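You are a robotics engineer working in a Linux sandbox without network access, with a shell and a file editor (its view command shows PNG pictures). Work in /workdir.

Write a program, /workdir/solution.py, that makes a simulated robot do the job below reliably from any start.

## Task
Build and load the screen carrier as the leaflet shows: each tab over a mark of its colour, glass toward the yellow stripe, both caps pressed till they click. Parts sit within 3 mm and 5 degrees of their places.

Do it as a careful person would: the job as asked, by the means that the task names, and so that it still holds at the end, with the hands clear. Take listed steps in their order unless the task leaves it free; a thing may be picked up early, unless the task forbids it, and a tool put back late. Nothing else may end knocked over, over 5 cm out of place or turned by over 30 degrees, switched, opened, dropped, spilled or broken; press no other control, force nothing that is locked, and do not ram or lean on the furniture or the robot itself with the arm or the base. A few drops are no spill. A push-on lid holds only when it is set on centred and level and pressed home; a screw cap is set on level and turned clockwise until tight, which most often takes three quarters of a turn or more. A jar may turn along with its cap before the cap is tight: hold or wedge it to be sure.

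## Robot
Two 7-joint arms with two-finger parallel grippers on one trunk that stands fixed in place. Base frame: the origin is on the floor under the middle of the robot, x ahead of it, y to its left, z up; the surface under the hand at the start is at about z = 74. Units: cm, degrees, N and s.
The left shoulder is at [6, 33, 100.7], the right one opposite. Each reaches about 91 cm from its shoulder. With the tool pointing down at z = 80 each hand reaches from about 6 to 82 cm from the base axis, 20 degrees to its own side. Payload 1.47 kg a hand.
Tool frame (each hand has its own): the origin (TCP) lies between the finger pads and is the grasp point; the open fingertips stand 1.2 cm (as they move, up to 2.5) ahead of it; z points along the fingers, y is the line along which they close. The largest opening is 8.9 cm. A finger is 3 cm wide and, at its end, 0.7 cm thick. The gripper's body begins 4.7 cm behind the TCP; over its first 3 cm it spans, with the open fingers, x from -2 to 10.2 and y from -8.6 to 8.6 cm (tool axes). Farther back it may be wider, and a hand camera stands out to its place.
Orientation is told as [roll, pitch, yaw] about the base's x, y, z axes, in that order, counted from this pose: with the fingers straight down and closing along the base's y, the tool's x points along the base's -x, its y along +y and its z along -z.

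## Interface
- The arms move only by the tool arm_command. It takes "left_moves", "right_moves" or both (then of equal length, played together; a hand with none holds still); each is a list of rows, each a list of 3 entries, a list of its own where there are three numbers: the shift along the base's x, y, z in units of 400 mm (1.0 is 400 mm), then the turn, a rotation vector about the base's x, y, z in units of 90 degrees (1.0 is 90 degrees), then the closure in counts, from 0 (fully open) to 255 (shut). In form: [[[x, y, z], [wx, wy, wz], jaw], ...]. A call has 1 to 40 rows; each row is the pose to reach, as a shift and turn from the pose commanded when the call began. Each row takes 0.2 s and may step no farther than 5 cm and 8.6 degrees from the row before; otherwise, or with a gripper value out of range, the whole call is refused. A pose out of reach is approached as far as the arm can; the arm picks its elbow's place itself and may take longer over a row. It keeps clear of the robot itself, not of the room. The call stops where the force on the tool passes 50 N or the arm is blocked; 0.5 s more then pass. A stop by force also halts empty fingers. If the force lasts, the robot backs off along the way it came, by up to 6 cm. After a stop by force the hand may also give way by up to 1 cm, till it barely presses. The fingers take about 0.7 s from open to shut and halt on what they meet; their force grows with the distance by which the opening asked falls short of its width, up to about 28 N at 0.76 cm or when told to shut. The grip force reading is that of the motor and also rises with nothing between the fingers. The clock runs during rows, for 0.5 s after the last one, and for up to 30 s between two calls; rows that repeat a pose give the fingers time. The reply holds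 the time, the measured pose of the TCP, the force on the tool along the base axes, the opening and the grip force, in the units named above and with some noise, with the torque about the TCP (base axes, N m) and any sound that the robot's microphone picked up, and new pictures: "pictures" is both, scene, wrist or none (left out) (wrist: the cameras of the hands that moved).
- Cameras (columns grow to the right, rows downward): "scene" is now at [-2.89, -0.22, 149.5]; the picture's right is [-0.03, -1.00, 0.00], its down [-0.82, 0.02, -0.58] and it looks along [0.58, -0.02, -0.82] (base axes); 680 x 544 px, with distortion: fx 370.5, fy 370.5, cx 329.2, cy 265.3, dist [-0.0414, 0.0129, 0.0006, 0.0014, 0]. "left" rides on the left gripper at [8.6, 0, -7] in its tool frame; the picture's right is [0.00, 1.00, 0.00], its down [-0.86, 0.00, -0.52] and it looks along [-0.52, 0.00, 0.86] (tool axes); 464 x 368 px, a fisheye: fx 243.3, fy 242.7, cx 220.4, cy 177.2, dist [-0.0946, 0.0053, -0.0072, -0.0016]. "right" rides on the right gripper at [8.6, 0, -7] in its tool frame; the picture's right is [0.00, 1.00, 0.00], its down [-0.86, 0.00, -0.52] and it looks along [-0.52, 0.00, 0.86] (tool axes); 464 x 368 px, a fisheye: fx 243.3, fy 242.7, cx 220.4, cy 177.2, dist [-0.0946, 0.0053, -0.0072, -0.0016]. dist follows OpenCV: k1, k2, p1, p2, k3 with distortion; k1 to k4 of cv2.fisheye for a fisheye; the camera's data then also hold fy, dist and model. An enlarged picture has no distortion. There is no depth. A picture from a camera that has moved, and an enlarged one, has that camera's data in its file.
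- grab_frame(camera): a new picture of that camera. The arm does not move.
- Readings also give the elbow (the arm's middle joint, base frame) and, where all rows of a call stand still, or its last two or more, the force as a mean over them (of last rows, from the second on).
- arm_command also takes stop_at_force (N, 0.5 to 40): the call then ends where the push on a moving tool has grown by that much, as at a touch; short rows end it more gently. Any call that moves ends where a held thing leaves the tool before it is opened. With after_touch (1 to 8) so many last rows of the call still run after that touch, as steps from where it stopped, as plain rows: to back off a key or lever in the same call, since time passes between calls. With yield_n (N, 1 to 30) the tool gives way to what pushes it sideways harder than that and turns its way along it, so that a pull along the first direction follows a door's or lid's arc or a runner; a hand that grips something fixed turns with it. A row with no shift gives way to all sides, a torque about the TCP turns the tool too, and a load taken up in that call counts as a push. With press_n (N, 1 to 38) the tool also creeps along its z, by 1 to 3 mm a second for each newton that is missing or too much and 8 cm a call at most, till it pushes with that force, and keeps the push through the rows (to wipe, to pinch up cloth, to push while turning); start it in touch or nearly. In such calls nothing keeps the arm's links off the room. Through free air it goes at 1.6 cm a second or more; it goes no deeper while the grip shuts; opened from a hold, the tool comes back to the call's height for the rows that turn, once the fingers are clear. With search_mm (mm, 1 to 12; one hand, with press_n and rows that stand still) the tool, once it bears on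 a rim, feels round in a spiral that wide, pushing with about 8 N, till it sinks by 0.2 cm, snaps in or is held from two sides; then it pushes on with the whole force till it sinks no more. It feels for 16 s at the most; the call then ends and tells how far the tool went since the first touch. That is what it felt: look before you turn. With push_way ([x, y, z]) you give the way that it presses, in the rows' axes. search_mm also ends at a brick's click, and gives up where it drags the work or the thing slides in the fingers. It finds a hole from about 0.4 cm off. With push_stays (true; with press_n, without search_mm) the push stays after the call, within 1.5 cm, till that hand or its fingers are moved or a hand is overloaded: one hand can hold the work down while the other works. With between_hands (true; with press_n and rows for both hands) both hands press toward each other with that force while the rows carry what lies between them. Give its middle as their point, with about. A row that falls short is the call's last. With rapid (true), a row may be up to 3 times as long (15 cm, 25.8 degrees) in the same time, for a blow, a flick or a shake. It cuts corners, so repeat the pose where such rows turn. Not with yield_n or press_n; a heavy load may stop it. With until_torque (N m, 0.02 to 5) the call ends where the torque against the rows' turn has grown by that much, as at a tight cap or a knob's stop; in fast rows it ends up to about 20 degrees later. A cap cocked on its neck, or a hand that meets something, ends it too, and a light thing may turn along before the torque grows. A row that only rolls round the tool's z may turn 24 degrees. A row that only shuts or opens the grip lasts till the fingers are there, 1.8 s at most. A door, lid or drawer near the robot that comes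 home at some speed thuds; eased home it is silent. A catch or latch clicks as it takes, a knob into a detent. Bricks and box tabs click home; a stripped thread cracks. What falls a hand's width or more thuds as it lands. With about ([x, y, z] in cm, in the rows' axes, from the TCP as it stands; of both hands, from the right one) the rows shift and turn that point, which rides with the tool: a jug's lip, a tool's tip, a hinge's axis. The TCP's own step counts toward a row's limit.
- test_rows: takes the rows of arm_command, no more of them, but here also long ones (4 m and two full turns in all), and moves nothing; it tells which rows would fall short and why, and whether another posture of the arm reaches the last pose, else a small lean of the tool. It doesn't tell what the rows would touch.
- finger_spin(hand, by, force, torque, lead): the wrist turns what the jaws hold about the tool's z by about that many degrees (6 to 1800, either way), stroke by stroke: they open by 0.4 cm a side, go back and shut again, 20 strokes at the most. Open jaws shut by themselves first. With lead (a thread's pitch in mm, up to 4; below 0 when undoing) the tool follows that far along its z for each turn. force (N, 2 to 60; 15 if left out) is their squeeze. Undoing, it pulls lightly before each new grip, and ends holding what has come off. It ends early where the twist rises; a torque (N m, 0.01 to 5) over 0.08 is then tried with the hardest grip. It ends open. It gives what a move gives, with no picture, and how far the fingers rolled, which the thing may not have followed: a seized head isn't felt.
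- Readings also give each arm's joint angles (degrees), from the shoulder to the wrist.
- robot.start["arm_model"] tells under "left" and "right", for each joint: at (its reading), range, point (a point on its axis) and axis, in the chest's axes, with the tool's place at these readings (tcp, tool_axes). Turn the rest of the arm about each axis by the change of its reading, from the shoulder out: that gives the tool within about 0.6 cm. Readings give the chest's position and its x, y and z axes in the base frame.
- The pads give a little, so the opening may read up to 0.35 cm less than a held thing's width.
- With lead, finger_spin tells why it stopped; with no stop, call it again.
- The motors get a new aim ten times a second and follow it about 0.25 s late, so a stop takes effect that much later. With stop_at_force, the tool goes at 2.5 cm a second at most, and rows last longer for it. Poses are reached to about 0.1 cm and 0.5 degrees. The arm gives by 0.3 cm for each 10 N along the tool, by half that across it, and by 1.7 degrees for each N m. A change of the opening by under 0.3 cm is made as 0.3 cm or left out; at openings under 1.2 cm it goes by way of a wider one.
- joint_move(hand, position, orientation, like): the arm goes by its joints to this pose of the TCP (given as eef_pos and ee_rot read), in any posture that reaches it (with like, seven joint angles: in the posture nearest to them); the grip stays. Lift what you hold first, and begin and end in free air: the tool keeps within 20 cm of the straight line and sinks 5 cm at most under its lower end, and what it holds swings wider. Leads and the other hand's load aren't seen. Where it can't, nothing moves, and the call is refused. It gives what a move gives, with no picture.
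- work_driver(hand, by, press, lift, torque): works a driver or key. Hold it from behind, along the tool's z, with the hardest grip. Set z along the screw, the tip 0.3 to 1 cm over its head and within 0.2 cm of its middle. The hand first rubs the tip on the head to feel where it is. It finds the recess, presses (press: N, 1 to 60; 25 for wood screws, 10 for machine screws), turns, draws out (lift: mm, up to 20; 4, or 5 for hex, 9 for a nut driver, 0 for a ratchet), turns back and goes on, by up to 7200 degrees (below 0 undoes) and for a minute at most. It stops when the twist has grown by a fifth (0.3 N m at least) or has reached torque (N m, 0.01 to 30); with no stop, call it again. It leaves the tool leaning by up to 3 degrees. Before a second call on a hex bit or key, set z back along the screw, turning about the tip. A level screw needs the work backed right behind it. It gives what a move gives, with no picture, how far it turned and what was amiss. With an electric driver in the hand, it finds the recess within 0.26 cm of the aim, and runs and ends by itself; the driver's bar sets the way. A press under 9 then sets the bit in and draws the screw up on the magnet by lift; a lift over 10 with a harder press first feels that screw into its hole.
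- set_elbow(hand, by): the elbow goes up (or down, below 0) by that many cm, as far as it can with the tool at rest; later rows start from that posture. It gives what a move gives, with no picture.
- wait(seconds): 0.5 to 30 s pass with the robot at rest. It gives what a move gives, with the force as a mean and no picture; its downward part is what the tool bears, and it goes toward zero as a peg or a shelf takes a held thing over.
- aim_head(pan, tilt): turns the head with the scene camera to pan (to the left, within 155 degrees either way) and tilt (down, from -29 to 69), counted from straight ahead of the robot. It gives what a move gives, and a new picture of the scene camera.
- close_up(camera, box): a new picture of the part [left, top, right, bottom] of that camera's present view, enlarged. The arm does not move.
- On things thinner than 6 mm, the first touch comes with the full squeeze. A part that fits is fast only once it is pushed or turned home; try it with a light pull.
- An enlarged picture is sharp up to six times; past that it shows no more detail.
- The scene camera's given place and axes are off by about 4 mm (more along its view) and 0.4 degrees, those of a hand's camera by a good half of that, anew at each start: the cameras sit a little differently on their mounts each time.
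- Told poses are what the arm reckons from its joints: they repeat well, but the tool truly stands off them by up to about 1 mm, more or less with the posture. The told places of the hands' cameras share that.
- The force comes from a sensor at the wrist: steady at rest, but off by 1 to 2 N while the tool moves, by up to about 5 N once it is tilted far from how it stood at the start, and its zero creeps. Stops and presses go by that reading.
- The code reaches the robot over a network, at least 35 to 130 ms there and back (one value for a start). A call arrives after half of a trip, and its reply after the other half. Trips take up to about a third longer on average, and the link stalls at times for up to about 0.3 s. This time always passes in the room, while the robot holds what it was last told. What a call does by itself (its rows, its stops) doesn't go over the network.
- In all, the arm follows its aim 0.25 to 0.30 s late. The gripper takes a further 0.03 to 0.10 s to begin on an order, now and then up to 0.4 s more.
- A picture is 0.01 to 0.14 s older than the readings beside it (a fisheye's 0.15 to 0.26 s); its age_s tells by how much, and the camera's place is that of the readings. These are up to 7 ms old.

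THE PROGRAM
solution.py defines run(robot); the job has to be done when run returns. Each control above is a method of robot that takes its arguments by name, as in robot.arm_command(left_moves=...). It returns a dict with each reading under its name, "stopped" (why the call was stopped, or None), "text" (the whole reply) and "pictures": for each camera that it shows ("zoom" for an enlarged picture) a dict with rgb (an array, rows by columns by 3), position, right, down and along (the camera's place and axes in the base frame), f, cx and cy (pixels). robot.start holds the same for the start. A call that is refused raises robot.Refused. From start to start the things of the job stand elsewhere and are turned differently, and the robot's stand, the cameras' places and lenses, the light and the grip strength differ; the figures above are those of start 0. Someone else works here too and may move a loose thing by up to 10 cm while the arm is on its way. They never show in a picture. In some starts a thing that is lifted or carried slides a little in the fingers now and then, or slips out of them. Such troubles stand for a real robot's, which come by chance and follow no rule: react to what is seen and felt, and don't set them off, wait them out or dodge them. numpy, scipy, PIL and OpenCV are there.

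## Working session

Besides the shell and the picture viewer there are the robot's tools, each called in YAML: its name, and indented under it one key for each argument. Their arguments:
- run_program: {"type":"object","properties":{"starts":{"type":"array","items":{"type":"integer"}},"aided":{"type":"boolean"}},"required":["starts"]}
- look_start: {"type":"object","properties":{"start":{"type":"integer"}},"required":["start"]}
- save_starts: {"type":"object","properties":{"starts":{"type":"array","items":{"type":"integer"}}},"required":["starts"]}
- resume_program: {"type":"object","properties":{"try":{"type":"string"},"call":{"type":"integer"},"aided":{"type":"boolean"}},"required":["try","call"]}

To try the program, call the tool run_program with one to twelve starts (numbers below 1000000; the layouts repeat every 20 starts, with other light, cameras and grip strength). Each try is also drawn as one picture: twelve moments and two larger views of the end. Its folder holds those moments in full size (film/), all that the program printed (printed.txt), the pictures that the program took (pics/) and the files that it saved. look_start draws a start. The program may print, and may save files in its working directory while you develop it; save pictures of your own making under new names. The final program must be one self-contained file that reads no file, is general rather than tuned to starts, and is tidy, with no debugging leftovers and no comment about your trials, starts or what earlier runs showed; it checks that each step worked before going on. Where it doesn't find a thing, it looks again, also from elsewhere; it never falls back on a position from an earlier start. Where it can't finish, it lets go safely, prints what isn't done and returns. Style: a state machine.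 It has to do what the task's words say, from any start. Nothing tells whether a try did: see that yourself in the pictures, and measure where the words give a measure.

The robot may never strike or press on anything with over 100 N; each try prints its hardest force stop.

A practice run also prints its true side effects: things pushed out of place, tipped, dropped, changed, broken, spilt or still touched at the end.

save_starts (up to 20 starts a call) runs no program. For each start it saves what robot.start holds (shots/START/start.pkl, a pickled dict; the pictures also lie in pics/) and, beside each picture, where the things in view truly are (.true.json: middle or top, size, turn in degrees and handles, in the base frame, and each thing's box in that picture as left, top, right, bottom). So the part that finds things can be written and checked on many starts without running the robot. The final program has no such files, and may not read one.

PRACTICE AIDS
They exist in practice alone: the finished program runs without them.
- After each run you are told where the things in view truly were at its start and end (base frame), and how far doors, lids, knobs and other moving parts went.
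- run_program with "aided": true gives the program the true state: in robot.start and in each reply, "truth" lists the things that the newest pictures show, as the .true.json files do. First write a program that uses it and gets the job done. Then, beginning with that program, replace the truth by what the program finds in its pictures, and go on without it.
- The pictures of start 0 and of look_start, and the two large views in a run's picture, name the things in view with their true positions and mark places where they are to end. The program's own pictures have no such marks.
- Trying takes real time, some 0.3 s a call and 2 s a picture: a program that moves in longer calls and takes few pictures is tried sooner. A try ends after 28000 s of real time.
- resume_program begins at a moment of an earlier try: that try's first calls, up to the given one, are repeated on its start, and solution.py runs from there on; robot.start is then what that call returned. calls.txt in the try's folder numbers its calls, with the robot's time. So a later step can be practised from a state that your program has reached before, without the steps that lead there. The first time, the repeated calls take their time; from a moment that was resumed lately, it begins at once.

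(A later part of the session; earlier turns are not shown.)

```bash
cd /workdir && cat src/d_arm.py src/e_plan.py
```

```text
# ---------------------------------------------------------------- arms

SHOULDERS = {"left": np.array([6.0, 33.0, 100.7]), "right": np.array([6.0, -33.0, 100.7])}
UPPER_ARM, FOREARM, FOREARM_BEND = 29.77, 35.11, np.radians(12.75)
WRIST_BACK, WRIST_ASIDE = 24.7, 7.6
STRETCH = 64.2
IMPOSSIBLE = 100.0
FULL_OPENING, SHUT = 8.89, 255
FINGERTIP = 2.5
CAMERA = np.array([8.6, 0.0, -7.0])
CLEAR_HEIGHT = TABLE + 12.6


def posture(hand, tools):
    """With the elbow up: shoulder-to-wrist distance, wrist bend, and wrist roll (0 to 360)."""
    reach, along, across = tools[..., :3, 3] - SHOULDERS[hand], tools[..., :3, 2], tools[..., :3, 0]
    forearm = unit(reach * (1, 1, 0))
    for _ in range(4):
        aside = unit(forearm - along * dot(forearm, along)[..., None])
        span = reach - WRIST_BACK * along - WRIST_ASIDE * aside
        stretch = norm(span)
        cosine = (stretch ** 2 + FOREARM ** 2 - UPPER_ARM ** 2) / (2 * stretch * FOREARM)
        slope = (np.arcsin(span[..., 2] / stretch) - np.arccos(np.clip(cosine, -1, 1)) - FOREARM_BEND)[..., None]
        forearm = np.cos(slope) * unit(span * (1, 1, 0)) + np.sin(slope) * (0, 0, 1)
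    bend = np.degrees(np.arccos(np.clip(dot(forearm, along), -1, 1)))
    roll = np.degrees(np.arctan2(dot(np.cross(aside, across), along), -dot(aside, across))) % 360.0
    return stretch, bend, roll


def strain(hand, tools):
    """How awkward tool poses are for the arm; IMPOSSIBLE or more if it can't take them."""
    stretch, bend, roll = posture(hand, tools)
    room = np.minimum(roll, 360.0 - roll)
    beyond = np.maximum(0.0, np.max([stretch - STRETCH, (18.0 - bend) / 5, (12.0 - room) / 5], axis=0))
    return (np.maximum(0.0, stretch - 63.0) + np.maximum(0.0, 30.0 - bend) / 6
            + (np.maximum(0.0, 45.0 - room) / 18) ** 2 + IMPOSSIBLE * (beyond + (beyond > 0)))


def within_reach(hand, tool, limit=STRETCH):
    """The pose, drawn level toward the shoulder until the arm reaches it."""
    for _ in range(8):
        excess = posture(hand, tool)[0] - limit
        if excess <= 0:
            break
        tool = shifted(tool, unit((SHOULDERS[hand] - tool[:3, 3]) * (1, 1, 0)) * (excess + 0.02))
    return tool


def fingertip(opening):
    """How far the fingertips stand ahead of the tool point."""
    return np.interp(opening, (2.4, 6.8, FULL_OPENING), (FINGERTIP, 1.9, 1.2))


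def finger_boxes(tools, opening):
    """The two fingers, at one or many poses and openings."""
    boxes = []
    for side in (-1, 1):
        tips = tools.copy()
        tips[..., :3, 3] += (tools[..., :3, 1].T * side * opening / 2 + tools[..., :3, 2].T * fingertip(opening)).T
        boxes += [(tips, *box(0.0, side * thickness / 2, low, high, 3.0, thickness))
                  for thickness, low, high in ((0.9, -0.6, -0.3), (1.55, -2.0, -0.6), (2.6, -5.5, -2.0))]
    return boxes


def hand_boxes(tools, opening):
    """Wrist, body, camera, linkage and fingers."""
    return [(tools, *box(0.0, 0.0, -28.0, -14.0, 10.0, 10.0)), (tools, *box(0.0, 0.0, -14.0, -6.5, 8.5, 11.0)),
            (tools, *box(7.7, 0.0, -10.0, -4.7, 7.0, 6.0)), (tools, *box(0.0, 0.0, -8.0, -4.0, 4.0, 15.0)),
            *finger_boxes(tools, opening)]


def gripper_boxes(opening):
    """What the gripper hides from its own camera, as boxes in the tool's frame."""
    half, tip = opening / 2, fingertip(opening)
    boxes = [box(0.0, 0.0, -8.0, -4.6, 8.8, 13.0)]
    for side in (-1, 1):
        boxes += [box(0.0, side * (half + 0.8), tip - 4.3, tip + 0.25, 3.5, 1.75),
                  box(0.0, side * (0.8 * half + 1.5), -5.0, tip - 3.6, 4.0, 0.4 * half + 2.8),
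                  box(0.0, side * 5.0, -5.0, -3.3, 4.0, 7.2)]
    return boxes


def steps(way, pace):
    return [pose for start, end in zip(way, way[1:]) for pose in glide(start, end, pace)]


class Arm:
    """One arm with its gripper and camera. It keeps track of the pose that was last commanded."""

    def __init__(self, link, hand):
        self.link, self.hand = link, hand
        self.jaw = 0
        self.aim = self.pose
        self.load = None    # the part that it holds, with its pose in the tool's frame
        self.camera_correction = np.eye(4)

    def look(self):
        data = self.link.call("grab_frame", camera=self.hand)["pictures"][self.hand]
        return Picture(data, self.camera_correction).behind([(self.pose, *each) for each in gripper_boxes(self.opening)])

    def reading(self, name):
        return self.link.readings[f"{self.hand}_{name}"]

    @property
    def pose(self):
        roll, pitch, yaw = self.reading("ee_rot")
        return frame(*self.reading("eef_pos"), yaw, pitch, roll) @ DOWN

    @property
    def opening(self):
        return self.reading("opening")

    @property
    def force(self):
        return np.array(self.reading("wrist_force"))

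    @property
    def twisted(self):
        """Whether the shoulder has turned so far that it will soon be at its end."""
        return max(np.abs(self.reading("joint angles"))[[0, 2]]) > 140.0

    @property
    def roll(self):
        """Of the wrist, from 0 to 360."""
        return 180.0 + self.reading("joint angles")[6] * np.sign(SHOULDERS[self.hand][1])

    def play(self, poses, **options):
        """Sends the poses as rows. Returns why the arm stopped, or None."""
        while poses:
            rows = []
            for tool in poses[:40]:
                turn = Rotation.from_matrix(tool[:3, :3] @ self.aim[:3, :3].T).as_rotvec(degrees=True)
                if np.linalg.norm(turn) > 170.0:
                    break
                shift = tool[:3, 3] - self.aim[:3, 3]
                rows.append([(shift / 40.0).tolist(), (turn / 90.0).tolist(), self.jaw])
            way, poses = [self.aim, *poses[:len(rows)]], poses[len(rows):]
            reply = self.link.call("arm_command", **{f"{self.hand}_moves": rows}, **options)
            self.aim, stopped = way[-1], reply["stopped"]
            if not stopped and "out of reach" in reply["text"] and not self.is_at(self.aim):
                stopped = "out of reach"
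            if stopped and "row's line" in stopped:
                start, end = min(zip(way, way[1:]), key=lambda row: self.error(row[1])[0])
                line = unit((end - start)[:3, 3])
                self.aim = shifted(end, line * ((self.pose - end)[:3, 3] @ line))
            elif stopped or "press_n" in options:
                self.aim = self.pose
            if stopped and "left the tool" in stopped and self.load:
                raise Dropped
            if stopped:
                return stopped
        return None

    def set_jaw(self, opening):
        self.jaw = int(round(SHUT * (1 - min(opening, FULL_OPENING) / FULL_OPENING)))

    def grip(self, opening, by=(0.0, 0.0, 0.0)):
        """Sets the opening (0 squeezes), with a small shift of the tool if asked."""
        self.set_jaw(opening)
        self.play([shifted(self.aim, by)] * 2)

    def pinches(self, span, slack=0.16):
        """Whether the fingers have stopped on something of that width."""
        return -0.24 - 0.03 * span < self.opening - span < slack

    def move(self, *waypoints, pace=3.0, rest=1, **options):
        poses = steps([self.aim, *waypoints], pace)
        return self.play(poses + poses[-1:] * rest, **options)

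    def feel(self, *waypoints, force, pace=0.5):
        """Moves slowly through the poses. Tells whether it met that force on the way."""
        return self.move(*waypoints, pace=pace, rest=0, stop_at_force=force) is not None

    def error(self, tool):
        """Distance and angle from the measured pose to this one."""
        turn = Rotation.from_matrix(tool[:3, :3] @ self.pose[:3, :3].T).magnitude()
        return np.linalg.norm(tool[:3, 3] - self.pose[:3, 3]), np.degrees(turn)

    def is_at(self, tool):
        apart, angle = self.error(tool)
        return apart < 0.5 and angle < 2.0

    def settle(self, tool):
        """Trims the pose in free air. Moves go by steps of 0.1 cm and 0.5 degrees, so less is left."""
        shift = (tool - self.pose)[:3, 3]
        turn = Rotation.from_matrix(tool[:3, :3] @ self.pose[:3, :3].T).as_rotvec(degrees=True)
        shift, turn = shift * (np.abs(shift) > 0.07), turn * (np.abs(turn) > 0.35)
        if shift.any() or turn.any():
            trimmed = shifted(self.aim, shift)
            trimmed[:3, :3] = Rotation.from_rotvec(turn, degrees=True).as_matrix() @ trimmed[:3, :3]
            self.move(trimmed, rest=0)
        self.aim = tool

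    def lifted(self, tool, clear, limit=STRETCH):
        """The pose, raised till the hand and its load are over that height, and within reach."""
        boxes = hand_boxes(tool, 0.0) + (boxes_of([self.load], tool) if self.load else [])
        return within_reach(self.hand, raised(tool, max(0.0, clear - corners_of(boxes)[:, 2].min())), limit)

    def route(self, tool, clear):
        """Up, across and down to the pose, with the wrist rolling the way that it has room for."""
        up, over = self.lifted(self.aim, clear), self.lifted(tool, clear)
        rolls = np.unwrap([self.roll, *posture(self.hand, np.array(glide(up, over, 3.0)))[2]], period=360.0)
        across = [self.lifted(pose, clear, STRETCH + 0.3) for pose in glide(up, over, 3.0, rolls[-1] // 360)]
        return glide(self.aim, up, 3.0) + steps([up, *across], 4.5) + glide(over, tool, 3.0)

    def travel(self, tool, opening=None, clear=CLEAR_HEIGHT):
        """Goes to the pose, over everything on the table."""
        if opening is not None:
            self.set_jaw(opening)
        if abs(self.reading("joint angles")[2]) > 40.0 and not self.load:
            self.link.call("set_elbow", hand=self.hand, by=20.0)
        for attempt in range(3):
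            near = distance(tool, self.pose) < 1.5 and self.error(tool)[1] < 5.0
            poses = glide(self.aim, tool, 3.0) if near else self.route(tool, clear + 3.0 * attempt)
            stopped = self.play(poses + poses[-1:] * 2)
            if self.is_at(tool) and (attempt or not self.twisted):
                return
            self.aim = self.pose
            if self.twisted or attempt and stopped == "out of reach":
                self.unwind(self.lifted(tool, clear + 8.0))
        raise Trouble(f"the {self.hand} arm does not get to where it is needed")

    def unwind(self, tool):
        """Takes a fresh posture at this pose, going by the joints."""
        self.move(within_reach(self.hand, raised(self.aim, max(0.0, tool[2, 3] - self.aim[2, 3]))))
        x, y, z, yaw, pitch, roll = unframe(tool @ DOWN).tolist()
        side = 1.0 if self.hand == "left" else -1.0
        _, bend, wrist = posture(self.hand, tool)
        like = [-side * bearing(tool[:3, 3] - SHOULDERS[self.hand]), 20.0, 0.0, 100.0, 0.0, bend,
                side * (wrist - 180.0)]
        try:
            self.link.call("joint_move", hand=self.hand, position=[x, y, z],
                           orientation=[roll, pitch, yaw], like=[float(v) for v in like])
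        except self.link.robot.Refused:
            pass
        self.aim = self.pose

    def park(self, clear=CLEAR_HEIGHT):
        side = np.sign(SHOULDERS[self.hand][1])
        place = frame(36.0, 57.0 * side, 102.0, 180.0 + 40.0 * side) @ DOWN
        if distance(self.pose, place) > 1.0:
            self.travel(self.lifted(place, clear), clear=clear)


class Link:
    """The connection to the robot, with its newest readings and the sounds that it has heard."""

    def __init__(self, robot):
        self.robot = robot
        self.readings = dict(robot.start)
        self.sounds = []

    def call(self, control, **arguments):
        reply = getattr(self.robot, control)(**arguments)
        self.readings.update(reply)
        self.sounds += re.findall(r"\w+", " ".join(re.findall(r"heard:(.*)", reply["text"])))
        return reply


# ---------------------------------------------------------------- choosing grips

HOVER = 0.8
LONGEST_DRAG = 4.2
HOOK_OPENING = 6.8


def grip_pose(offset, depth, yaw, tilt):
    """The tool's pose in a part's frame, with the fingers' lowest corner that deep."""
    tips = frame(offset, 0.0, 1.5 * abs(np.sin(np.radians(tilt))) - depth, yaw, tilt)
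    return tips @ frame(z=FINGERTIP) @ DOWN


def crowding(tools, opening, obstacles):
    """For each tool pose, a cost for coming near the obstacles, and a high one for meeting them."""
    hand = hand_boxes(tools, opening)
    return overlap(hand, obstacles, 0.8) + 15 * overlap(hand, obstacles, 0.1)


def tab_clash(tools, screens):
    """For each tool pose, how far the fingers would get into the margin beside a screen's tab."""
    worst = np.zeros(tools.shape[:-2])
    for screen, depth in itertools.product(screens, (0.8, -0.7)):
        x, y, _ = np.moveaxis(carry(inverse(screen.pose), tools[..., :3, 3] + depth * tools[..., :3, 2]), -1, 0)
        worst = np.maximum(worst, (3.1 - np.abs(x - screen.kind.tab)) * (np.abs(y) < 3.6))
    return worst


@dataclass
class Plan:
    cost: float
    hand: str
    grip: np.ndarray        # the tool in the frame of the part where it waits
    seat_grip: np.ndarray   # the tool in the frame of the part's seat
    depth: float


def plan_transfer(kind, source, target, obstacles=(), screens=()):
    """The easiest way to take a part from one pose to the other without changing the grip."""
    holds = np.array([grip_pose(offset, kind.depth, yaw, tilt) for offset, yaw, tilt in kind.grips])
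    holds = np.array([frame(yaw=turn) for turn in kind.turns])[:, None] @ holds
    awkward = np.array([0.035 * tilt + 0.2 * abs(offset) + 0.3 * (offset * np.cos(np.radians(yaw)) > 0)
                        for offset, yaw, tilt in kind.grips])
    taking, setting = source @ holds, target @ holds
    crowded = crowding(taking, kind.openings[0], obstacles)
    screens = [*screens, Part(kind, source)] if kind.is_screen else []
    plans = []
    for hand in SHOULDERS:
        take = crowded + 10 * tab_clash(taking, screens) ** 2 + np.maximum(strain(hand, taking), strain(hand, raised(taking, 2.0)))
        put = 10 * tab_clash(setting, screens) ** 2 + np.maximum(
            strain(hand, setting), strain(hand, raised(setting, kind.entry + HOVER)))
        if kind is BAR:
            put[1:] = np.inf    # the fingers must come down on the side that has no tall tabs
        across = SHOULDERS[hand][1] * (source - target)[1, 3] < 0
        costs = take.min(axis=0) + put.min(axis=0) + awkward + 0.4 * across
        best = costs.argmin()
        plans.append(Plan(costs[best], hand, holds[take[:, best].argmin(), best],
                          holds[put[:, best].argmin(), best], kind.depth))
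    return min(plans, key=lambda plan: plan.cost)


def plan_kind(sources, targets, things=(), screens=()):
    """Shares parts of one kind out among their seats. Returns (part, seat, plan) for each."""
    obstacles = {source: boxes_of(thing for thing in things if thing is not source) for source in sources}
    plans = [[plan_transfer(source.kind, source.pose, target.pose, obstacles[source], screens) for source in sources]
             for target in targets]
    pairs = zip(*linear_sum_assignment([[plan.cost for plan in row] for row in plans]))
    return [(sources[j], targets[i], plans[i][j]) for i, j in pairs]


def cost_of_job(base, loose, steps):
    total = 0.0
    for kind in {part.kind for part in loose}:
        seats = [Part(kind, base @ step.pose) for step in steps if step.kind is kind]
        total += sum(plan.cost for *_, plan in plan_kind([part for part in loose if part.kind is kind], seats))
    return total


def plan_view(hand, eye, place, now, obstacles):
    """The easiest tool pose that has the hand's camera near the eye and the place well in view."""
    out = bearing(place - SHOULDERS[hand])
    tools = np.array([frame(*(eye - back * direction(out)), out, -tilt, side) @ frame(yaw=roll) @ DOWN @ frame(*-CAMERA)
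                      for back in (0, 4, 8, 12, 16) for tilt in (0, 15, 30) for side in (-15, 0, 15)
                      for roll in range(60, 301, 30)])
    x, y, z = ((inverse(tools) @ [*place, 1.0])[:, :3] - CAMERA).T
    askew = (np.degrees(np.arctan2(x, z)) + 17.0) ** 2 / 100 + np.degrees(np.arctan2(y, z)) ** 2 / 600
    moved = np.linalg.norm(tools[:, :3, :3] @ CAMERA + tools[:, :3, 3] - eye, axis=1)
    turned = Rotation.from_matrix(tools[:, :3, :3] @ now[:3, :3].T).magnitude()
    costs = strain(hand, tools) + askew + 0.25 * moved + 0.3 * turned + crowding(tools, FULL_OPENING, obstacles)
    return tools[costs.argmin()]


def plan_press(cap, hand, now):
    """The hand and its pose for pressing on the middle of a cap, with the shut fingers' ends or their edge."""
    tools = np.array([frame(*cap[:3, 3], yaw, tilt) @ DOWN @ frame(1.2 * np.sign(tilt), 0.0, -FINGERTIP)
                      for yaw in range(0, 360, 15) for tilt in (0, 10, -10, 20, -20, 30, -30)])
    effort = 8 * (1 + tools[:, 2, 2]) + 0.2 * Rotation.from_matrix(tools[:, :3, :3] @ now[:3, :3].T).magnitude()
    costs = {each: strain(each, tools) + strain(each, raised(tools, 1.5)) + effort + (each != hand) for each in SHOULDERS}
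    hand = min(costs, key=lambda each: costs[each].min())
    return hand, tools[costs[hand].argmin()]


def plan_slide(picture, base, loose, steps):
    """The shift of the base toward the robot that makes the job easiest; it may be none."""
    def cost(shift):
        return cost_of_job(shifted(base, shift + (0.7, 0.0, 0.0)), loose, steps)

    options = [(cost(np.zeros(3)), np.zeros(3))]
    for lean in (-20, -10, 0, 10, 20):
        way = -direction(heading(far_edge(base)) + lean)
        for length in range(room_to_slide(picture, base, way), 2, -2):
            effort = 3.0 + 0.25 * length + abs(lean) / 30
            if effort < min(total for total, _ in options):
                options.append((effort + cost(length * way), length * way))
    return min(options, key=lambda option: option[0])[1]


def plan_hook(base, slide, obstacles):
    """The hand and its poses for drawing the base along by its far edge.

    The hand leans less as it comes nearer, and rolls about the line on which it touches.
    """
    edge, way = far_edge(base), unit(slide)
    along = -np.linalg.norm((edge - base)[:3, 3]) * (way @ edge[:3, 1]) / abs(way @ edge[:3, 0])
    touch = edge @ frame(0.7, np.clip(along, -5.0, 5.0), BASE_SIZE[2])
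    lengths = np.linspace(0.0, np.linalg.norm(slide) + 1.0, int(np.linalg.norm(slide) / 1.5) + 2)
    tilts = np.array([np.linspace(first, last, len(lengths))
                      for first in range(10, 46, 5) for last in range(5, first + 1, 5)])
    hooks = np.array([[shifted(touch, way * length) @ frame(yaw=180.0, pitch=tilt) @ DOWN @ frame(1.5, 0.0, -0.6)
                       for length, tilt in zip(lengths, row)] for row in tilts])
    awkward = crowding(hooks, HOOK_OPENING, obstacles) + 0.03 * tilts
    costs = {hand: (strain(hand, hooks) + awkward).sum(axis=1) + 0.05 * np.ptp(tilts, axis=1) for hand in SHOULDERS}
    hand = min(costs, key=lambda hand: costs[hand].min())
    return hand, hooks[costs[hand].argmin()]


def plan_drag(holder, screens):
    """The shift of the holder that brings its farthest screen within reach; it may be none."""
    def excess(lift):
        return max(min(posture(hand, raised(screen.pose @ grip_pose(0.0, screen.kind.depth, 0, 0), lift))[0]
                       for hand in SHOULDERS) for screen in screens) - STRETCH

    length = min(LONGEST_DRAG, excess(9.2) + 1.0) * (excess(2.0) > -0.8)
    return -np.sign(holder[0, 1]) * holder[:3, 1] * length


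def plan_drag_grip(screens):
    """The nearest screen, and a deep grip on its middle."""
    screen = min(screens, key=lambda screen: screen.pose[0, 3])
    holds = [grip_pose(0.0, 3.5, yaw, 0) for yaw in (0, 180)]
    plans = [Plan(strain(hand, screen.pose @ hold), hand, hold, hold, 3.5) for hand in SHOULDERS for hold in holds]
    return screen, min(plans, key=lambda plan: plan.cost)


def far_edge(base):
    """The middle of the base's far edge, as a pose whose x points away from the robot."""
    turn = 90 * round(-heading(base) / 90)
    return base @ frame(yaw=turn) @ frame(BASE_SIZE[turn // 90 % 2] / 2)


def room_to_slide(picture, base, way):
    """How far the base can slide this way before it meets something or the table's edge."""
    length, width, _ = BASE_SIZE
    rim = carry(base, outline(rectangle(0, 0, 0, length + 0.6, width + 0.6), "any", spacing=1.0)[:, :3])
    for step in range(1, 25):
        points = rim + step * way
        outside = np.any(np.abs(carry(inverse(base), points)[:, :2]) > BASE_SIZE[:2] / 2 + 1.2, axis=1)
        outside &= (points - base[:3, 3]) @ way > 0
        if np.sum(lookup(picture.tint("table"), picture.project(points)[None])[0, outside] < 0.3) > 1:
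            return step - 1
    return 24


def slanted(seat, kind, spacing, steps):
    """Poses over a seat, each by a shift along the part and the lifts of two points at its foot."""
    height = kind.size[2]
    return [seat @ frame(shift, 0.0, (front + back) / 2 - height, pitch=np.degrees((back - front) / spacing))
            @ frame(z=height) for shift, front, back in steps]


def panel_way(seat):
    """A panel's front end goes into the groove first, and along it to its end."""
    return slanted(seat, PANEL, PANEL.size[0],
                   [(-0.4, 1.8, 2.6), (-0.4, 0.55, 1.45), (0.2, 0.55, 1.45), (0.2, 0.55, 0.55), (0, 0.4, 0.4), (0, 0, 0)])


def rail_way(seat, front, back):
    """A rail's way onto two panels whose tops stand off their places by so much along it.

    Its front notch takes one panel and pushes it over, till the other notch is above the second.
    """
    return slanted(seat, RAIL, 2 * GROOVE,
                   [(front, 2.0, 3.0), (front, 0.75, 1.75), (back, 0.75, 1.75), (back, 0.75, 0.75), (0, 0.7, 0.7), (0, 0, 0)])


def screen_way(seat, kind):
    """A screen's front corner goes into its slot first and up to the wall, which leaves all the play to the other."""
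    return slanted(seat, kind, kind.size[0],
                   [(-0.2, 6.2, 7.2), (-0.2, 4.5, 5.5), (0.3, 4.5, 5.5), (0.3, 4.5, 4.5), (0, 4.0, 4.0), (0, 0, 0)])
```

```bash
cd /workdir && cat src/e_rescue.py src/f_fallen.py
```

```text
# ---------------------------------------------------------------- grips on a part that lies or is held any way round

HANDOVER = 6.0
MEETING_HEIGHT = TABLE + 32.0


@dataclass
class Grips:
    """Grips on one part, or a single one."""
    tools: np.ndarray       # the tool's pose in the part's frame as the fingers close
    holds: np.ndarray       # the same once they have turned the part square to them
    spans: np.ndarray       # what lies between the fingers
    openings: np.ndarray
    costs: np.ndarray

    def __getitem__(self, picks):
        return Grips(*(each[picks] for each in vars(self).values()))

    def best(self, costs, count):
        """The cheapest, with these costs added."""
        return replace(self, costs=self.costs + costs)[np.argsort(self.costs + costs)[:count]]

    def sweep(self, pose, backs):
        """The hand's boxes on its way in to each grip."""
        return [each for back in backs for each in hand_boxes(pose @ self.tools @ frame(z=-back), self.openings)]

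    def closed(self, pose):
        return finger_boxes(pose @ self.tools, self.spans)


def usual_grips(kind):
    return np.array([frame(yaw=turn) @ grip_pose(offset, kind.depth, yaw, tilt)
                     for offset, yaw, tilt in kind.grips for turn in kind.turns])


def cap_grips():
    """Across any diameter and from any side, best from its top."""
    rows = []
    for yaw, tilt, offset, depth in itertools.product(range(0, 360, 15), range(-180, 180, 15), (-0.7, 0, 0.7), (0.4, 0.8)):
        tool = frame(0.0, 0.0, -CAP.size[2] / 2, yaw, tilt) @ frame(offset, 0.0, FINGERTIP - depth) @ DOWN
        rows.append((tool, tool, CAP.size[1], CAP.size[1] + 1.5, abs(tilt) / 15 + abs(offset) + 2 * (0.8 - depth)))
    return Grips(*map(np.array, zip(*rows)))


@cache
def all_grips(kind):
    """Across the faces from all round the rim, even a little askew, and across the edges from either side."""
    if kind is CAP:
        return cap_grips()
    length, width, height = kind.size
    along = np.linspace(-1, 1, 9) * max(0.0, length / 2 - 1.5)
    up = np.linspace(-1, 1, 3) * max(0.0, height / 2 - 1.2)
    rims = [(frame(), along), (frame(z=-height, pitch=180.0), along),
            *((frame(end * length / 2, 0.0, -height / 2, pitch=90.0 * end), up) for end in (-1, 1))]
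    rows = [(tool, tool, width, width + 1.3, 0.0) for tool in usual_grips(kind)]
    for (rim, offsets), depth, yaw, tilt, askew in itertools.product(
            rims, {kind.depth, min(kind.depth, 1.3)}, (0, 180), range(-60, 61, 20), (-25, 0, 25)):
        opening = width + 1.3 + depth * np.tan(np.radians(abs(askew)))
        cost = 1.5 * (1 - depth / kind.depth) + abs(tilt) / 50 + abs(askew) / 15
        for offset in np.unique(offsets):
            hold = grip_pose(offset, depth, yaw, tilt)
            tool = frame(z=-depth / 2, roll=askew) @ frame(z=depth / 2) @ hold
            rows.append((rim @ tool, rim @ hold, width, opening, cost + 0.1 * abs(offset)))
    for side, beyond, yaw, tilt, offset in itertools.product(
            (-90, 90), (-0.05, 0.8), (0, 180), range(-30, 31, 15), np.unique(along)):
        face = frame(z=-height / 2, roll=side) @ frame(z=width / 2)
        tool = face @ grip_pose(offset, width + beyond, yaw, tilt) @ frame(z=FINGERTIP - fingertip(height))
        rows.append((tool, tool, height, height + 1.4, 1.0 - beyond + abs(tilt) / 10 + 0.1 * abs(offset)))
    grips = Grips(*map(np.array, zip(*rows)))
    if kind.is_screen:
        grips = grips[overlap(grips.closed(np.eye(4)), [(np.eye(4), *box(kind.tab, 0.0, -1.6, 2.0, 2.9, 2.0))]) == 0]
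    return grips[overlap(grips.sweep(np.eye(4), [0.0]), boxes_of([Part(kind, np.eye(4))]), 0.1) == 0]


def other(hand):
    return next(each for each in SHOULDERS if each != hand)


@dataclass
class Goal:
    """A seat to be filled, and the boxes of what stands round it."""
    kind: Kind
    pose: np.ndarray
    obstacles: list

    def directly(self, hand, holds):
        """The cost of setting the part in from each of these holds."""
        kind, tools = self.kind, self.pose @ holds
        tilt = np.degrees(np.arccos(np.clip(-holds[:, 2, 2], -1, 1)))
        offset = np.abs((holds @ (0.0, 0.0, 1.5, 1.0))[:, 0])
        unfit = (np.abs(holds[:, 1, 1]) < 0.85) | (tilt > 42.0) | (offset > 0.35 * kind.size[0])
        clash, usual = (overlap(hand_boxes(each, kind.openings[1]), self.obstacles)
                        for each in (tools, self.pose @ usual_grips(kind)[:1]))
        return (np.maximum(strain(hand, tools), strain(hand, raised(tools, kind.entry + HOVER)))
                + IMPOSSIBLE * unfit + 15 * np.maximum(0.0, clash - usual) ** 2 + tilt / 20 + (offset / kind.size[0] * 6) ** 2)

    @property
    def least_cost(self):
        return min(self.directly(hand, usual_grips(self.kind)).min() for hand in SHOULDERS)

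    def outlook(self, hand, grips):
        """The cost of getting the part in from each of these grips, directly or by way of the other hand."""
        options = [self.directly(hand, frame(yaw=turn) @ grips.holds) for turn in self.kind.turns]
        takers = usual_grips(self.kind)
        costs = self.directly(other(hand), takers)
        for k, turn in itertools.product(np.argsort(costs)[:8], self.kind.turns):
            taker = hand_boxes(frame(yaw=turn) @ takers[k], self.kind.size[1] + 2.0)
            options.append(HANDOVER + costs[k] + 5 * overlap(hand_boxes(grips.holds, grips.openings), taker, 1.0))
        return np.minimum(np.min(options, axis=0), 3 * HANDOVER)


def plan_salvage(goal, pose, obstacles, tried):
    """The hand and the grip with which to take up a part that lies in this pose."""
    grips, options = all_grips(goal.kind), []
    for hand in SHOULDERS:
        tools = pose @ grips.tools
        costs = np.maximum(strain(hand, tools), strain(hand, tools @ frame(z=-5.0))) + 3 * (1 + tools[:, 2, 2]) ** 2
        costs += sum(8.0 * (np.abs(tools - tool).max(axis=(1, 2)) < 1.0) for tool in tried)
        near = grips.best(costs, 900)
        near = near.best(6 * overlap(near.sweep(pose, (0.0, 2.0, 5.0)) + near.closed(pose), obstacles, 0.25), 200)
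        descent = near.sweep(raised(pose, 3.0), [5.0]) + near.sweep(raised(pose, 7.0), [5.0])
        near = near.best(6 * overlap(descent, obstacles + boxes_of([Part(goal.kind, pose)]), 0.5), 100)
        options.append((hand, near.best(0.0 if goal.kind is CAP else goal.outlook(hand, near), 1)[0]))
    return min(options, key=lambda option: option[1].costs)


@dataclass
class Push:
    cost: float
    hand: str
    tool: np.ndarray        # where the fingers start from
    opening: float
    shift: np.ndarray


def pushes(part, things, tried):
    """For each end of the part and each of some lengths, the freest way to push it so far.

    The backs of shut fingers would ride over a thin edge, so that is raked with one finger's pad.
    """
    (length, _, height), obstacles, body = part.kind.size, boxes_of(things), boxes_of([part])
    opening, lean, turns = (4.0, -10.0, (90, 270)) if np.ptp(corners_of(body)[:, 2]) < 0.6 else (0.0, 0.0, range(0, 360, 90))
    nearest = corners_of(boxes_of(each for each in things if each.kind in (BASE, HOLDER, RACK)))[:, 0].min()
    middle = frame(*carry(part.pose, (0.0, 0.0, -height / 2)), heading(part.pose))
    swerves = np.array([middle @ frame(y=aside, yaw=yaw) @ inverse(middle) for aside in (0, -0.5, 0.5) for yaw in (0, -6, 6)])
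    for end, far in itertools.product((-1, 1), (5.0, 9.0, 13.0, 17.0)):
        ahead, options = bearing(-end * part.pose[:3, 0]), []
        spots = carry(part.pose, [(end * length / 2, 0.0, -share * height) for share in (0.25, 0.5, 0.75)])
        tools = np.array([frame(*spot, ahead) @ frame(x=-back, pitch=lean) @ frame(x=opening / 2) @ grip_pose(0.0, 0.0, yaw, tilt)
                          for spot in spots for back in (1.6, 2.4) for yaw in turns for tilt in range(-30, 31, 15)])
        awkward = 10 * overlap(hand_boxes(tools, opening), body, 0.3) + 10 * (1 + tools[:, 2, 2])
        awkward += 1.5 * np.abs(tools[:, :3, 0] @ direction(ahead))
        awkward += 0.4 * norm(tools[:, :3, 3] + FINGERTIP * tools[:, :3, 2] - spots[1])
        awkward += sum(8.0 * (norm((tools - tool)[:, :3, 3]) < 4.0) for tool in tried)
        for veer in (-20, -10, 0, 10, 20):
            shift = far * direction(ahead + veer)
            stations = np.array([frame(*each) for each in np.linspace(0.0, shift, int(far))])
            jam = overlap(boxes_of([part], stations[:, None] @ swerves), obstacles, -0.2).min(axis=1)
            path = stations[:, None] @ tools
            costs = awkward + 30 * overlap(hand_boxes(path, opening), obstacles, 0.1).max(axis=0)
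            costs += 40 * (jam.max() - jam[0]) + abs(veer) / 15 + 0.15 * far
            costs += IMPOSSIBLE * (part.pose[0, 3] + shift[0] < nearest + 3.0 and shift[0] < 0)
            for hand in SHOULDERS:
                total = costs + strain(hand, path[[0, -1]]).max(axis=0)
                options.append(Push(total.min(), hand, tools[total.argmin()], opening, shift))
        yield min(options, key=lambda push: push.cost)


def plan_push(goal, part, things, tried, limit):
    """A push that brings a hemmed-in part to where it is easier to grip, or None if that costs over the limit."""
    best = None
    for push in sorted(pushes(part, things, tried), key=lambda push: push.cost):
        if push.cost + HANDOVER < limit:
            cost = push.cost + plan_salvage(goal, shifted(part.pose, push.shift), boxes_of(things), [])[1].costs
            if cost < limit:
                best, limit = replace(push, cost=cost), cost
    return best


def ways_out(arm, span, things):
    """Ways to draw the load from where it lies, the freest first: each a shift along a line and one straight up."""
    tool, part = arm.aim, arm.aim @ arm.load.pose
    leans = [direction(angle) * lean + (0.0, 0.0, 1.0) for angle in range(0, 360, 45) for lean in (0.5, 1.5, 5.0)]
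    lengthwise = [side * part[:3, 0] + (0.0, 0.0, 0.05) for side in (-1, 1)]
    lines = unit([(0.0, 0.0, 1.0), -tool[:3, 2], part[:3, 2], *lengthwise, *leans])
    ways = np.array([(line * length, (0.0, 0.0, max(1.0, 8.0 - line[2] * length)))
                     for line in lines[lines[:, 2] > 0.0] for length in (2.0, 5.0, 9.0, 14.0)])
    costs = 0.1 * norm(ways).sum(axis=1)
    rails = boxes_of(thing for thing in things if thing.kind is RAIL)   # they come off the panels at a touch
    for leg, share in itertools.product((0, 1), np.linspace(0.1, 1.0, 10)):
        tools = stacked([tool[:3, :3]] * len(ways), tool[:3, 3] + leg * ways[:, 0] + share * ways[:, leg])
        moving = boxes_of([arm.load], tools) + hand_boxes(tools, span)
        clash = overlap(moving, boxes_of(things), 0.1) + 5 * overlap(moving, rails, 0.3)
        costs += 0.1 * norm(ways[:, leg]) * (clash + 0.1 * strain(arm.hand, tools))
    return ways[np.argsort(costs)]


def plan_handover(goal, hand, load, span, ahead):
    """The grip by which the other hand takes the part over, and the part's pose in the air, about so far ahead."""
    giver, taker = inverse(load.pose), other(hand)
    giving = hand_boxes(giver, min(FULL_OPENING, span + 2.0))
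    grips = all_grips(goal.kind)
    grips = grips[(np.abs(grips.tools[:, 1, 1]) > 0.99) & (grips.costs < 2.0)]
    grips.openings = grips.spans + 2.0
    grips = grips.best(5 * overlap(grips.sweep(np.eye(4), (0.0, 4.0, 9.0)), giving, 1.5), 400)
    grips = grips.best(goal.outlook(taker, grips), 10)
    turns = Rotation.random(2500, random_state=0).as_matrix()
    poses = np.concatenate([stacked(turns, (ahead + x, 0.0, MEETING_HEIGHT)) for x in (-5.0, 2.0)])

    def awkward(hand, tools):
        side = np.sign(SHOULDERS[hand][1])
        crossing = np.maximum(0.0, 10.0 - side * (tools @ (0.0, 0.0, -WRIST_BACK, 1.0))[:, 1])
        return (strain(hand, tools) + strain(hand, tools @ frame(z=-12.0)) + crossing
                + 6 * (1 - tools[:, :3, 2] @ unit((0.2, -side, -0.9))) ** 2)

    costs = np.array([cost + awkward(taker, poses @ tool) for tool, cost in zip(grips.tools, grips.costs)])
    costs += awkward(hand, poses @ giver)
    picks = np.unravel_index(np.argsort(costs, axis=None)[:400], costs.shape)
    grips, poses, costs = grips[picks[0]], poses[picks[1]], costs[picks]
    for aside in np.sign(SHOULDERS[taker][1]) * np.array([0.0, 8.0, 16.0, 24.0]):
        coming = inverse(poses) @ frame(y=aside) @ poses @ grips.tools @ frame(z=-12.0)
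        costs += overlap(hand_boxes(coming, grips.openings), giving + boxes_of([Part(goal.kind, np.eye(4))]), 4.0)
    return replace(grips[costs.argmin()], costs=costs.min()), poses[costs.argmin()]


def plan_set_down(arm, tools, things, ahead):
    """The easiest of the tool's attitudes and a free spot for it, with the load just over the table."""
    spots = [(ahead + x, y, 0.0) for x in np.arange(-3.0, 13.0, 3.0) for y in np.arange(-48.0, 49.0, 3.0)]
    tools = [raised(tool, TABLE + 0.3 - corners_of(boxes_of([arm.load], tool))[:, 2].min()) for tool in tools]
    tools = np.array([shifted(tool, spot - tool[:3, 3] * (1, 1, 0)) for tool in tools for spot in spots])
    obstacles = boxes_of(things)
    clash = overlap(boxes_of([arm.load], tools), obstacles, 5.0) + overlap(hand_boxes(tools, 4.0), obstacles, 2.5)
    return tools[np.argmin(strain(arm.hand, tools) + clash + 0.05 * norm((tools - arm.pose)[:, :3, 3]))]


def righting(load):
    """Attitudes of the tool that hold a cap as nearly upright as the hand can over a table."""
    tool = max((frame(pitch=tilt) @ DOWN for tilt in range(-50, 51, 5)), key=lambda tool: (tool @ load.pose)[2, 2])
    return [frame(yaw=yaw) @ tool for yaw in range(0, 360, 30)]
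# ---------------------------------------------------------------- finding a part that has fallen

ANY_WAY = (0.5, 0.5, 0.5, 3.0, 3.0, 6.0)


def telling(skin):
    """The skin with its areas weighted: a small patch of a strong colour tells more than a dull face."""
    skin = skin.copy()
    for tint in np.unique(skin[:, 7]):
        own = skin[:, 7] == tint
        skin[own, 6] *= (1.0 if tint < len(HUES) else 0.35) / np.sqrt(skin[own, 6].sum())
    return skin


def thinned(skin, count, random):
    picks = random.choice(len(skin), count, p=skin[:, 6] / skin[:, 6].sum())
    return np.c_[skin[picks, :6], np.full(count, skin[:, 6].sum() / count), skin[picks, 7]]


def hot_spots(clues, tint, near, reach):
    """The points in space that several pictures show in this colour though nothing known is there."""
    axes = [np.arange(near[k] - reach, near[k] + reach, 0.6) for k in (0, 1)] + [np.arange(0.2, 15, 0.6) + TABLE]
    grid = np.stack(np.meshgrid(*axes), -1).reshape(-1, 3)
    votes = sum(each.gain(grid, tint) for each in clues)
    return grid[votes > max(0.7, 0.6 * votes.max())]


def about(pivots, turns):
    return stacked(turns, pivots - (turns @ pivots[..., None])[..., 0])


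def agreement(clues, kind, poses, count, strictness, random):
    """How well the pictures bear out each pose, judged by so many samples of the part's skin and edges."""
    patches, edges = thinned(telling(kind.skin), count, random), random.choice(kind.contour, count)
    return sum(each.colours(poses, patches, strictness) + 0.03 * len(kind.contour) * each.lines(poses, edges)
               for each in clues)


def candidates(clues, kind, expected, reach, random):
    """Poses that explain the new colours in the pictures, found by trial and improvement."""
    skin, quarter_turns = kind.skin, Rotation.create_group("O").as_matrix()
    marks = skin[skin[:, 7] == skin[-1, 7], :3]
    poses = list(expected)
    for tint in {skin[-1, 7], skin[:, 7].min()}:
        spots = hot_spots(clues, int(tint), expected[0][:3, 3], reach)
        if len(spots):
            tumbles = Rotation.from_euler("xyz", random.normal(0, (100, 30, 35), (8000, 3)), degrees=True)
            turns = expected[0][:3, :3] @ tumbles.as_matrix()
            points = random.choice(skin[skin[:, 7] == tint, :3], len(turns))
            seeds = stacked(turns, random.choice(spots, len(turns)) - (turns @ points[..., None])[..., 0])
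            poses += list(seeds[np.argsort(-agreement(clues, kind, seeds, 60, 0.2, random))[:40 if tint == skin[-1, 7] else 15]])
    for progress in np.linspace(0.0, 1.0, 24):
        count = 1500 // len(poses)
        sizes = 0.1 ** progress * random.uniform(0.0, 1.0, (len(poses) * count, 1))
        sizes[::count] = 0.0
        turns = Rotation.from_rotvec(random.normal(0, (30, 15, 15), (len(sizes), 3)) * sizes, degrees=True)
        moves = about(random.choice(marks, len(sizes)), turns.as_matrix())
        moves[:, :3, 3] += random.normal(0, 1.0, (len(sizes), 3)) * sizes
        moves[1::count] = about(marks.mean(axis=0), random.choice(quarter_turns, len(poses)))
        trials = np.repeat(poses, count, axis=0) @ moves
        scores = agreement(clues, kind, trials, int(100 + 150 * progress), 0.2 + 0.5 * progress, random)
        scores, trials = scores.reshape(-1, count), trials.reshape(-1, count, 4, 4)
        poses, scores = trials[np.arange(len(poses)), scores.argmax(axis=1)], scores.max(axis=1)
        poses = distinct(poses[np.argsort(-scores)], kind, 0.8)[:int(60 - 50 * progress)]
    return poses


def mismatch(kind, one, other):
    """How far a part's corners lie apart between two poses, at the most."""
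    return norm(corners_of([(one, *kind.boxes[0])]) - corners_of([(other, *kind.boxes[0])])).max()


def distinct(poses, kind, apart):
    kept = []
    for pose in poses:
        if all(mismatch(kind, pose, other) > apart for other in kept):
            kept.append(pose)
    return kept


def flipped(kind, pose):
    """The poses in which a part fills the same room."""
    middle = frame(z=-kind.size[2] / 2)
    return [pose @ middle @ frame(0, 0, 0, *turn) @ inverse(middle) for turn in np.eye(4, 3, -1) * 180]


def on_table(kind, pose):
    """The nearest pose in which a long part lies on the table with one of its long faces."""
    middle = frame(z=-kind.size[2] / 2)
    x, y, _, yaw, _, roll = unframe(pose @ middle)
    quarters = round(roll / 90)
    return frame(x, y, TABLE + kind.size[2 - quarters % 2] / 2, yaw, 0.0, 90 * quarters) @ inverse(middle)


def merit_of(sight):
    return (sight.support - 0.4) * sight.visible / 25


def turn_between(one, other):
    return np.degrees(Rotation.from_matrix(one[:3, :3].T @ other[:3, :3]).magnitude())


def see_body(pictures, kind, guess, freedom):
    """Fits all of a part's edges, first loosely and then closely."""
    for reach in (0.6, 0.3):
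        hidden = [picture.behind(boxes_of([Part(kind, guess)])) for picture in pictures]
        sight = fit(hidden, kind.contour, guess, 2 * reach * np.array(freedom), reach)
        guess = sight.pose
    return sight


def locate(pictures, kind, expected, things, random, reach=24.0):
    """The likeliest fit of a part that is none of the known things, or None.

    expected holds poses that it may have, the one in which it was last seen first.
    """
    clues = [Clues(picture, blocks_of(things)) for picture in pictures]
    pictures = [picture.behind(boxes_of(things)) for picture in pictures]

    def likeliest(guesses):
        sights = [see_body(pictures, kind, guess, ANY_WAY) for guess in guesses]
        twins = [pose for thing in things if thing.kind.size == kind.size for pose in flipped(kind, thing.pose)]
        sights = [sight for sight in sights if all(mismatch(kind, sight.pose, twin) > 1.2 for twin in twins)]
        return max(sights, default=None, key=lambda sight: (
            merit_of(sight) - turn_between(sight.pose, expected[0]) / 150
            + sum(each.colours(sight.pose[None], telling(kind.skin), 0.5)[0] for each in clues)))

    sight = likeliest(candidates(clues, kind, expected, reach, random) + expected)
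    sight = sight and likeliest([sight.pose, on_table(kind, sight.pose)])
    return likeliest(flipped(kind, sight.pose)) if sight and not kind.is_screen else sight


def spot(picture, kind, expected, things, random):
    """Roughly where a picture of the whole table shows the part, or else where it was last seen."""
    if kind is CAP:
        known = [thing.pose for thing in things if thing.kind is kind]
        poses = search_table(picture.behind(boxes_of(things)), kind, 0.55)
        return next((pose for pose in poses if is_new(pose, known)), expected[0])
    sight = locate([picture], kind, expected, things, random, 60.0)
    return sight.pose if sight else expected[0]


def laid_flat(kind, pose):
    """A part that lies on its side, but for a little, is taken to lie quite so."""
    _, width, height = kind.size
    lean = (np.degrees(np.arctan2(pose[2, 2], pose[2, 1])) + 90.0) % 180.0 - 90.0
    middle = frame(z=-height / 2)
    if kind is not CAP and mismatch(kind, pose, on_table(kind, pose)) < 0.8:
        return on_table(kind, pose)
    return pose @ middle @ frame(roll=lean) @ inverse(middle) if abs(np.radians(lean)) * height < width < height else pose


def stands_free(part, things):
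    """Whether a part stands upright on the table, with room round it."""
    upright = part.pose[2, 2] > 0.9 and abs(part.pose[2, 3] - TABLE - part.kind.rest) < 0.6
    return upright and not overlap(boxes_of([part]), boxes_of(each for each in things if each.kind is not GROUND), 3.0)


def pinched(kind, held, span):
    """The pose nearest to this one in the tool's frame at which fingers that close on the span hold the part."""
    middle = frame(z=-kind.size[2] / 2)
    centre = held @ middle
    across = centre[:3, 1 if span == kind.size[1] else 2]
    turn = Rotation.align_vectors([(0.0, np.sign(across[1]), 0.0)], [across])[0].as_matrix()
    centre = about(np.array([0.0, 0.0, 1.0]), turn[None])[0] @ centre
    centre[1, 3] = 0.0
    return centre @ inverse(middle)


def see_in_hand(picture, load, tool, span, things):
    """The fit, in the tool's frame, of a part that may have slid and turned between the fingers; for each flip."""
    kind, hand = load.kind, hand_boxes(tool, span)

    def refined(pose):
        for reach in (0.6, 0.3):
            hidden = picture.behind(hand + boxes_of([Part(kind, pose)], tool))
            sight = fit([hidden], moved_edges(kind.contour, pose), tool, (0.5, 0.05, 0.5, 0.3, 3.0, 0.3), reach)
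            sight.pose = pose = inverse(tool) @ sight.pose @ pose
        return sight

    clues = Clues(picture, blocks_of(things) + [(pose, "black", low, high) for pose, low, high in hand])
    shifts = itertools.product(np.arange(-2.4, 2.5, 0.4), np.arange(-2.4, 2.5, 0.4), range(-30, 31, 3))
    slides = np.array([frame(x, 0.0, z + 1.5, pitch=pitch) @ frame(z=-1.5) for x, z, pitch in shifts])
    scores = agreement([clues], kind, tool @ slides @ load.pose, 200, 0.7, np.random.default_rng(0))
    sights = [refined(pose @ frame(x=along)) for pose in (load.pose, slides[scores.argmax()] @ load.pose)
              for along in (0.0, -0.8, 0.8)]
    best = max(sights, key=lambda sight: sight.support + 0.04 * (sight is sights[0]))
    return [best, *map(refined, flipped(kind, best.pose)[1:] if kind in (PANEL, RAIL) else [])]
```

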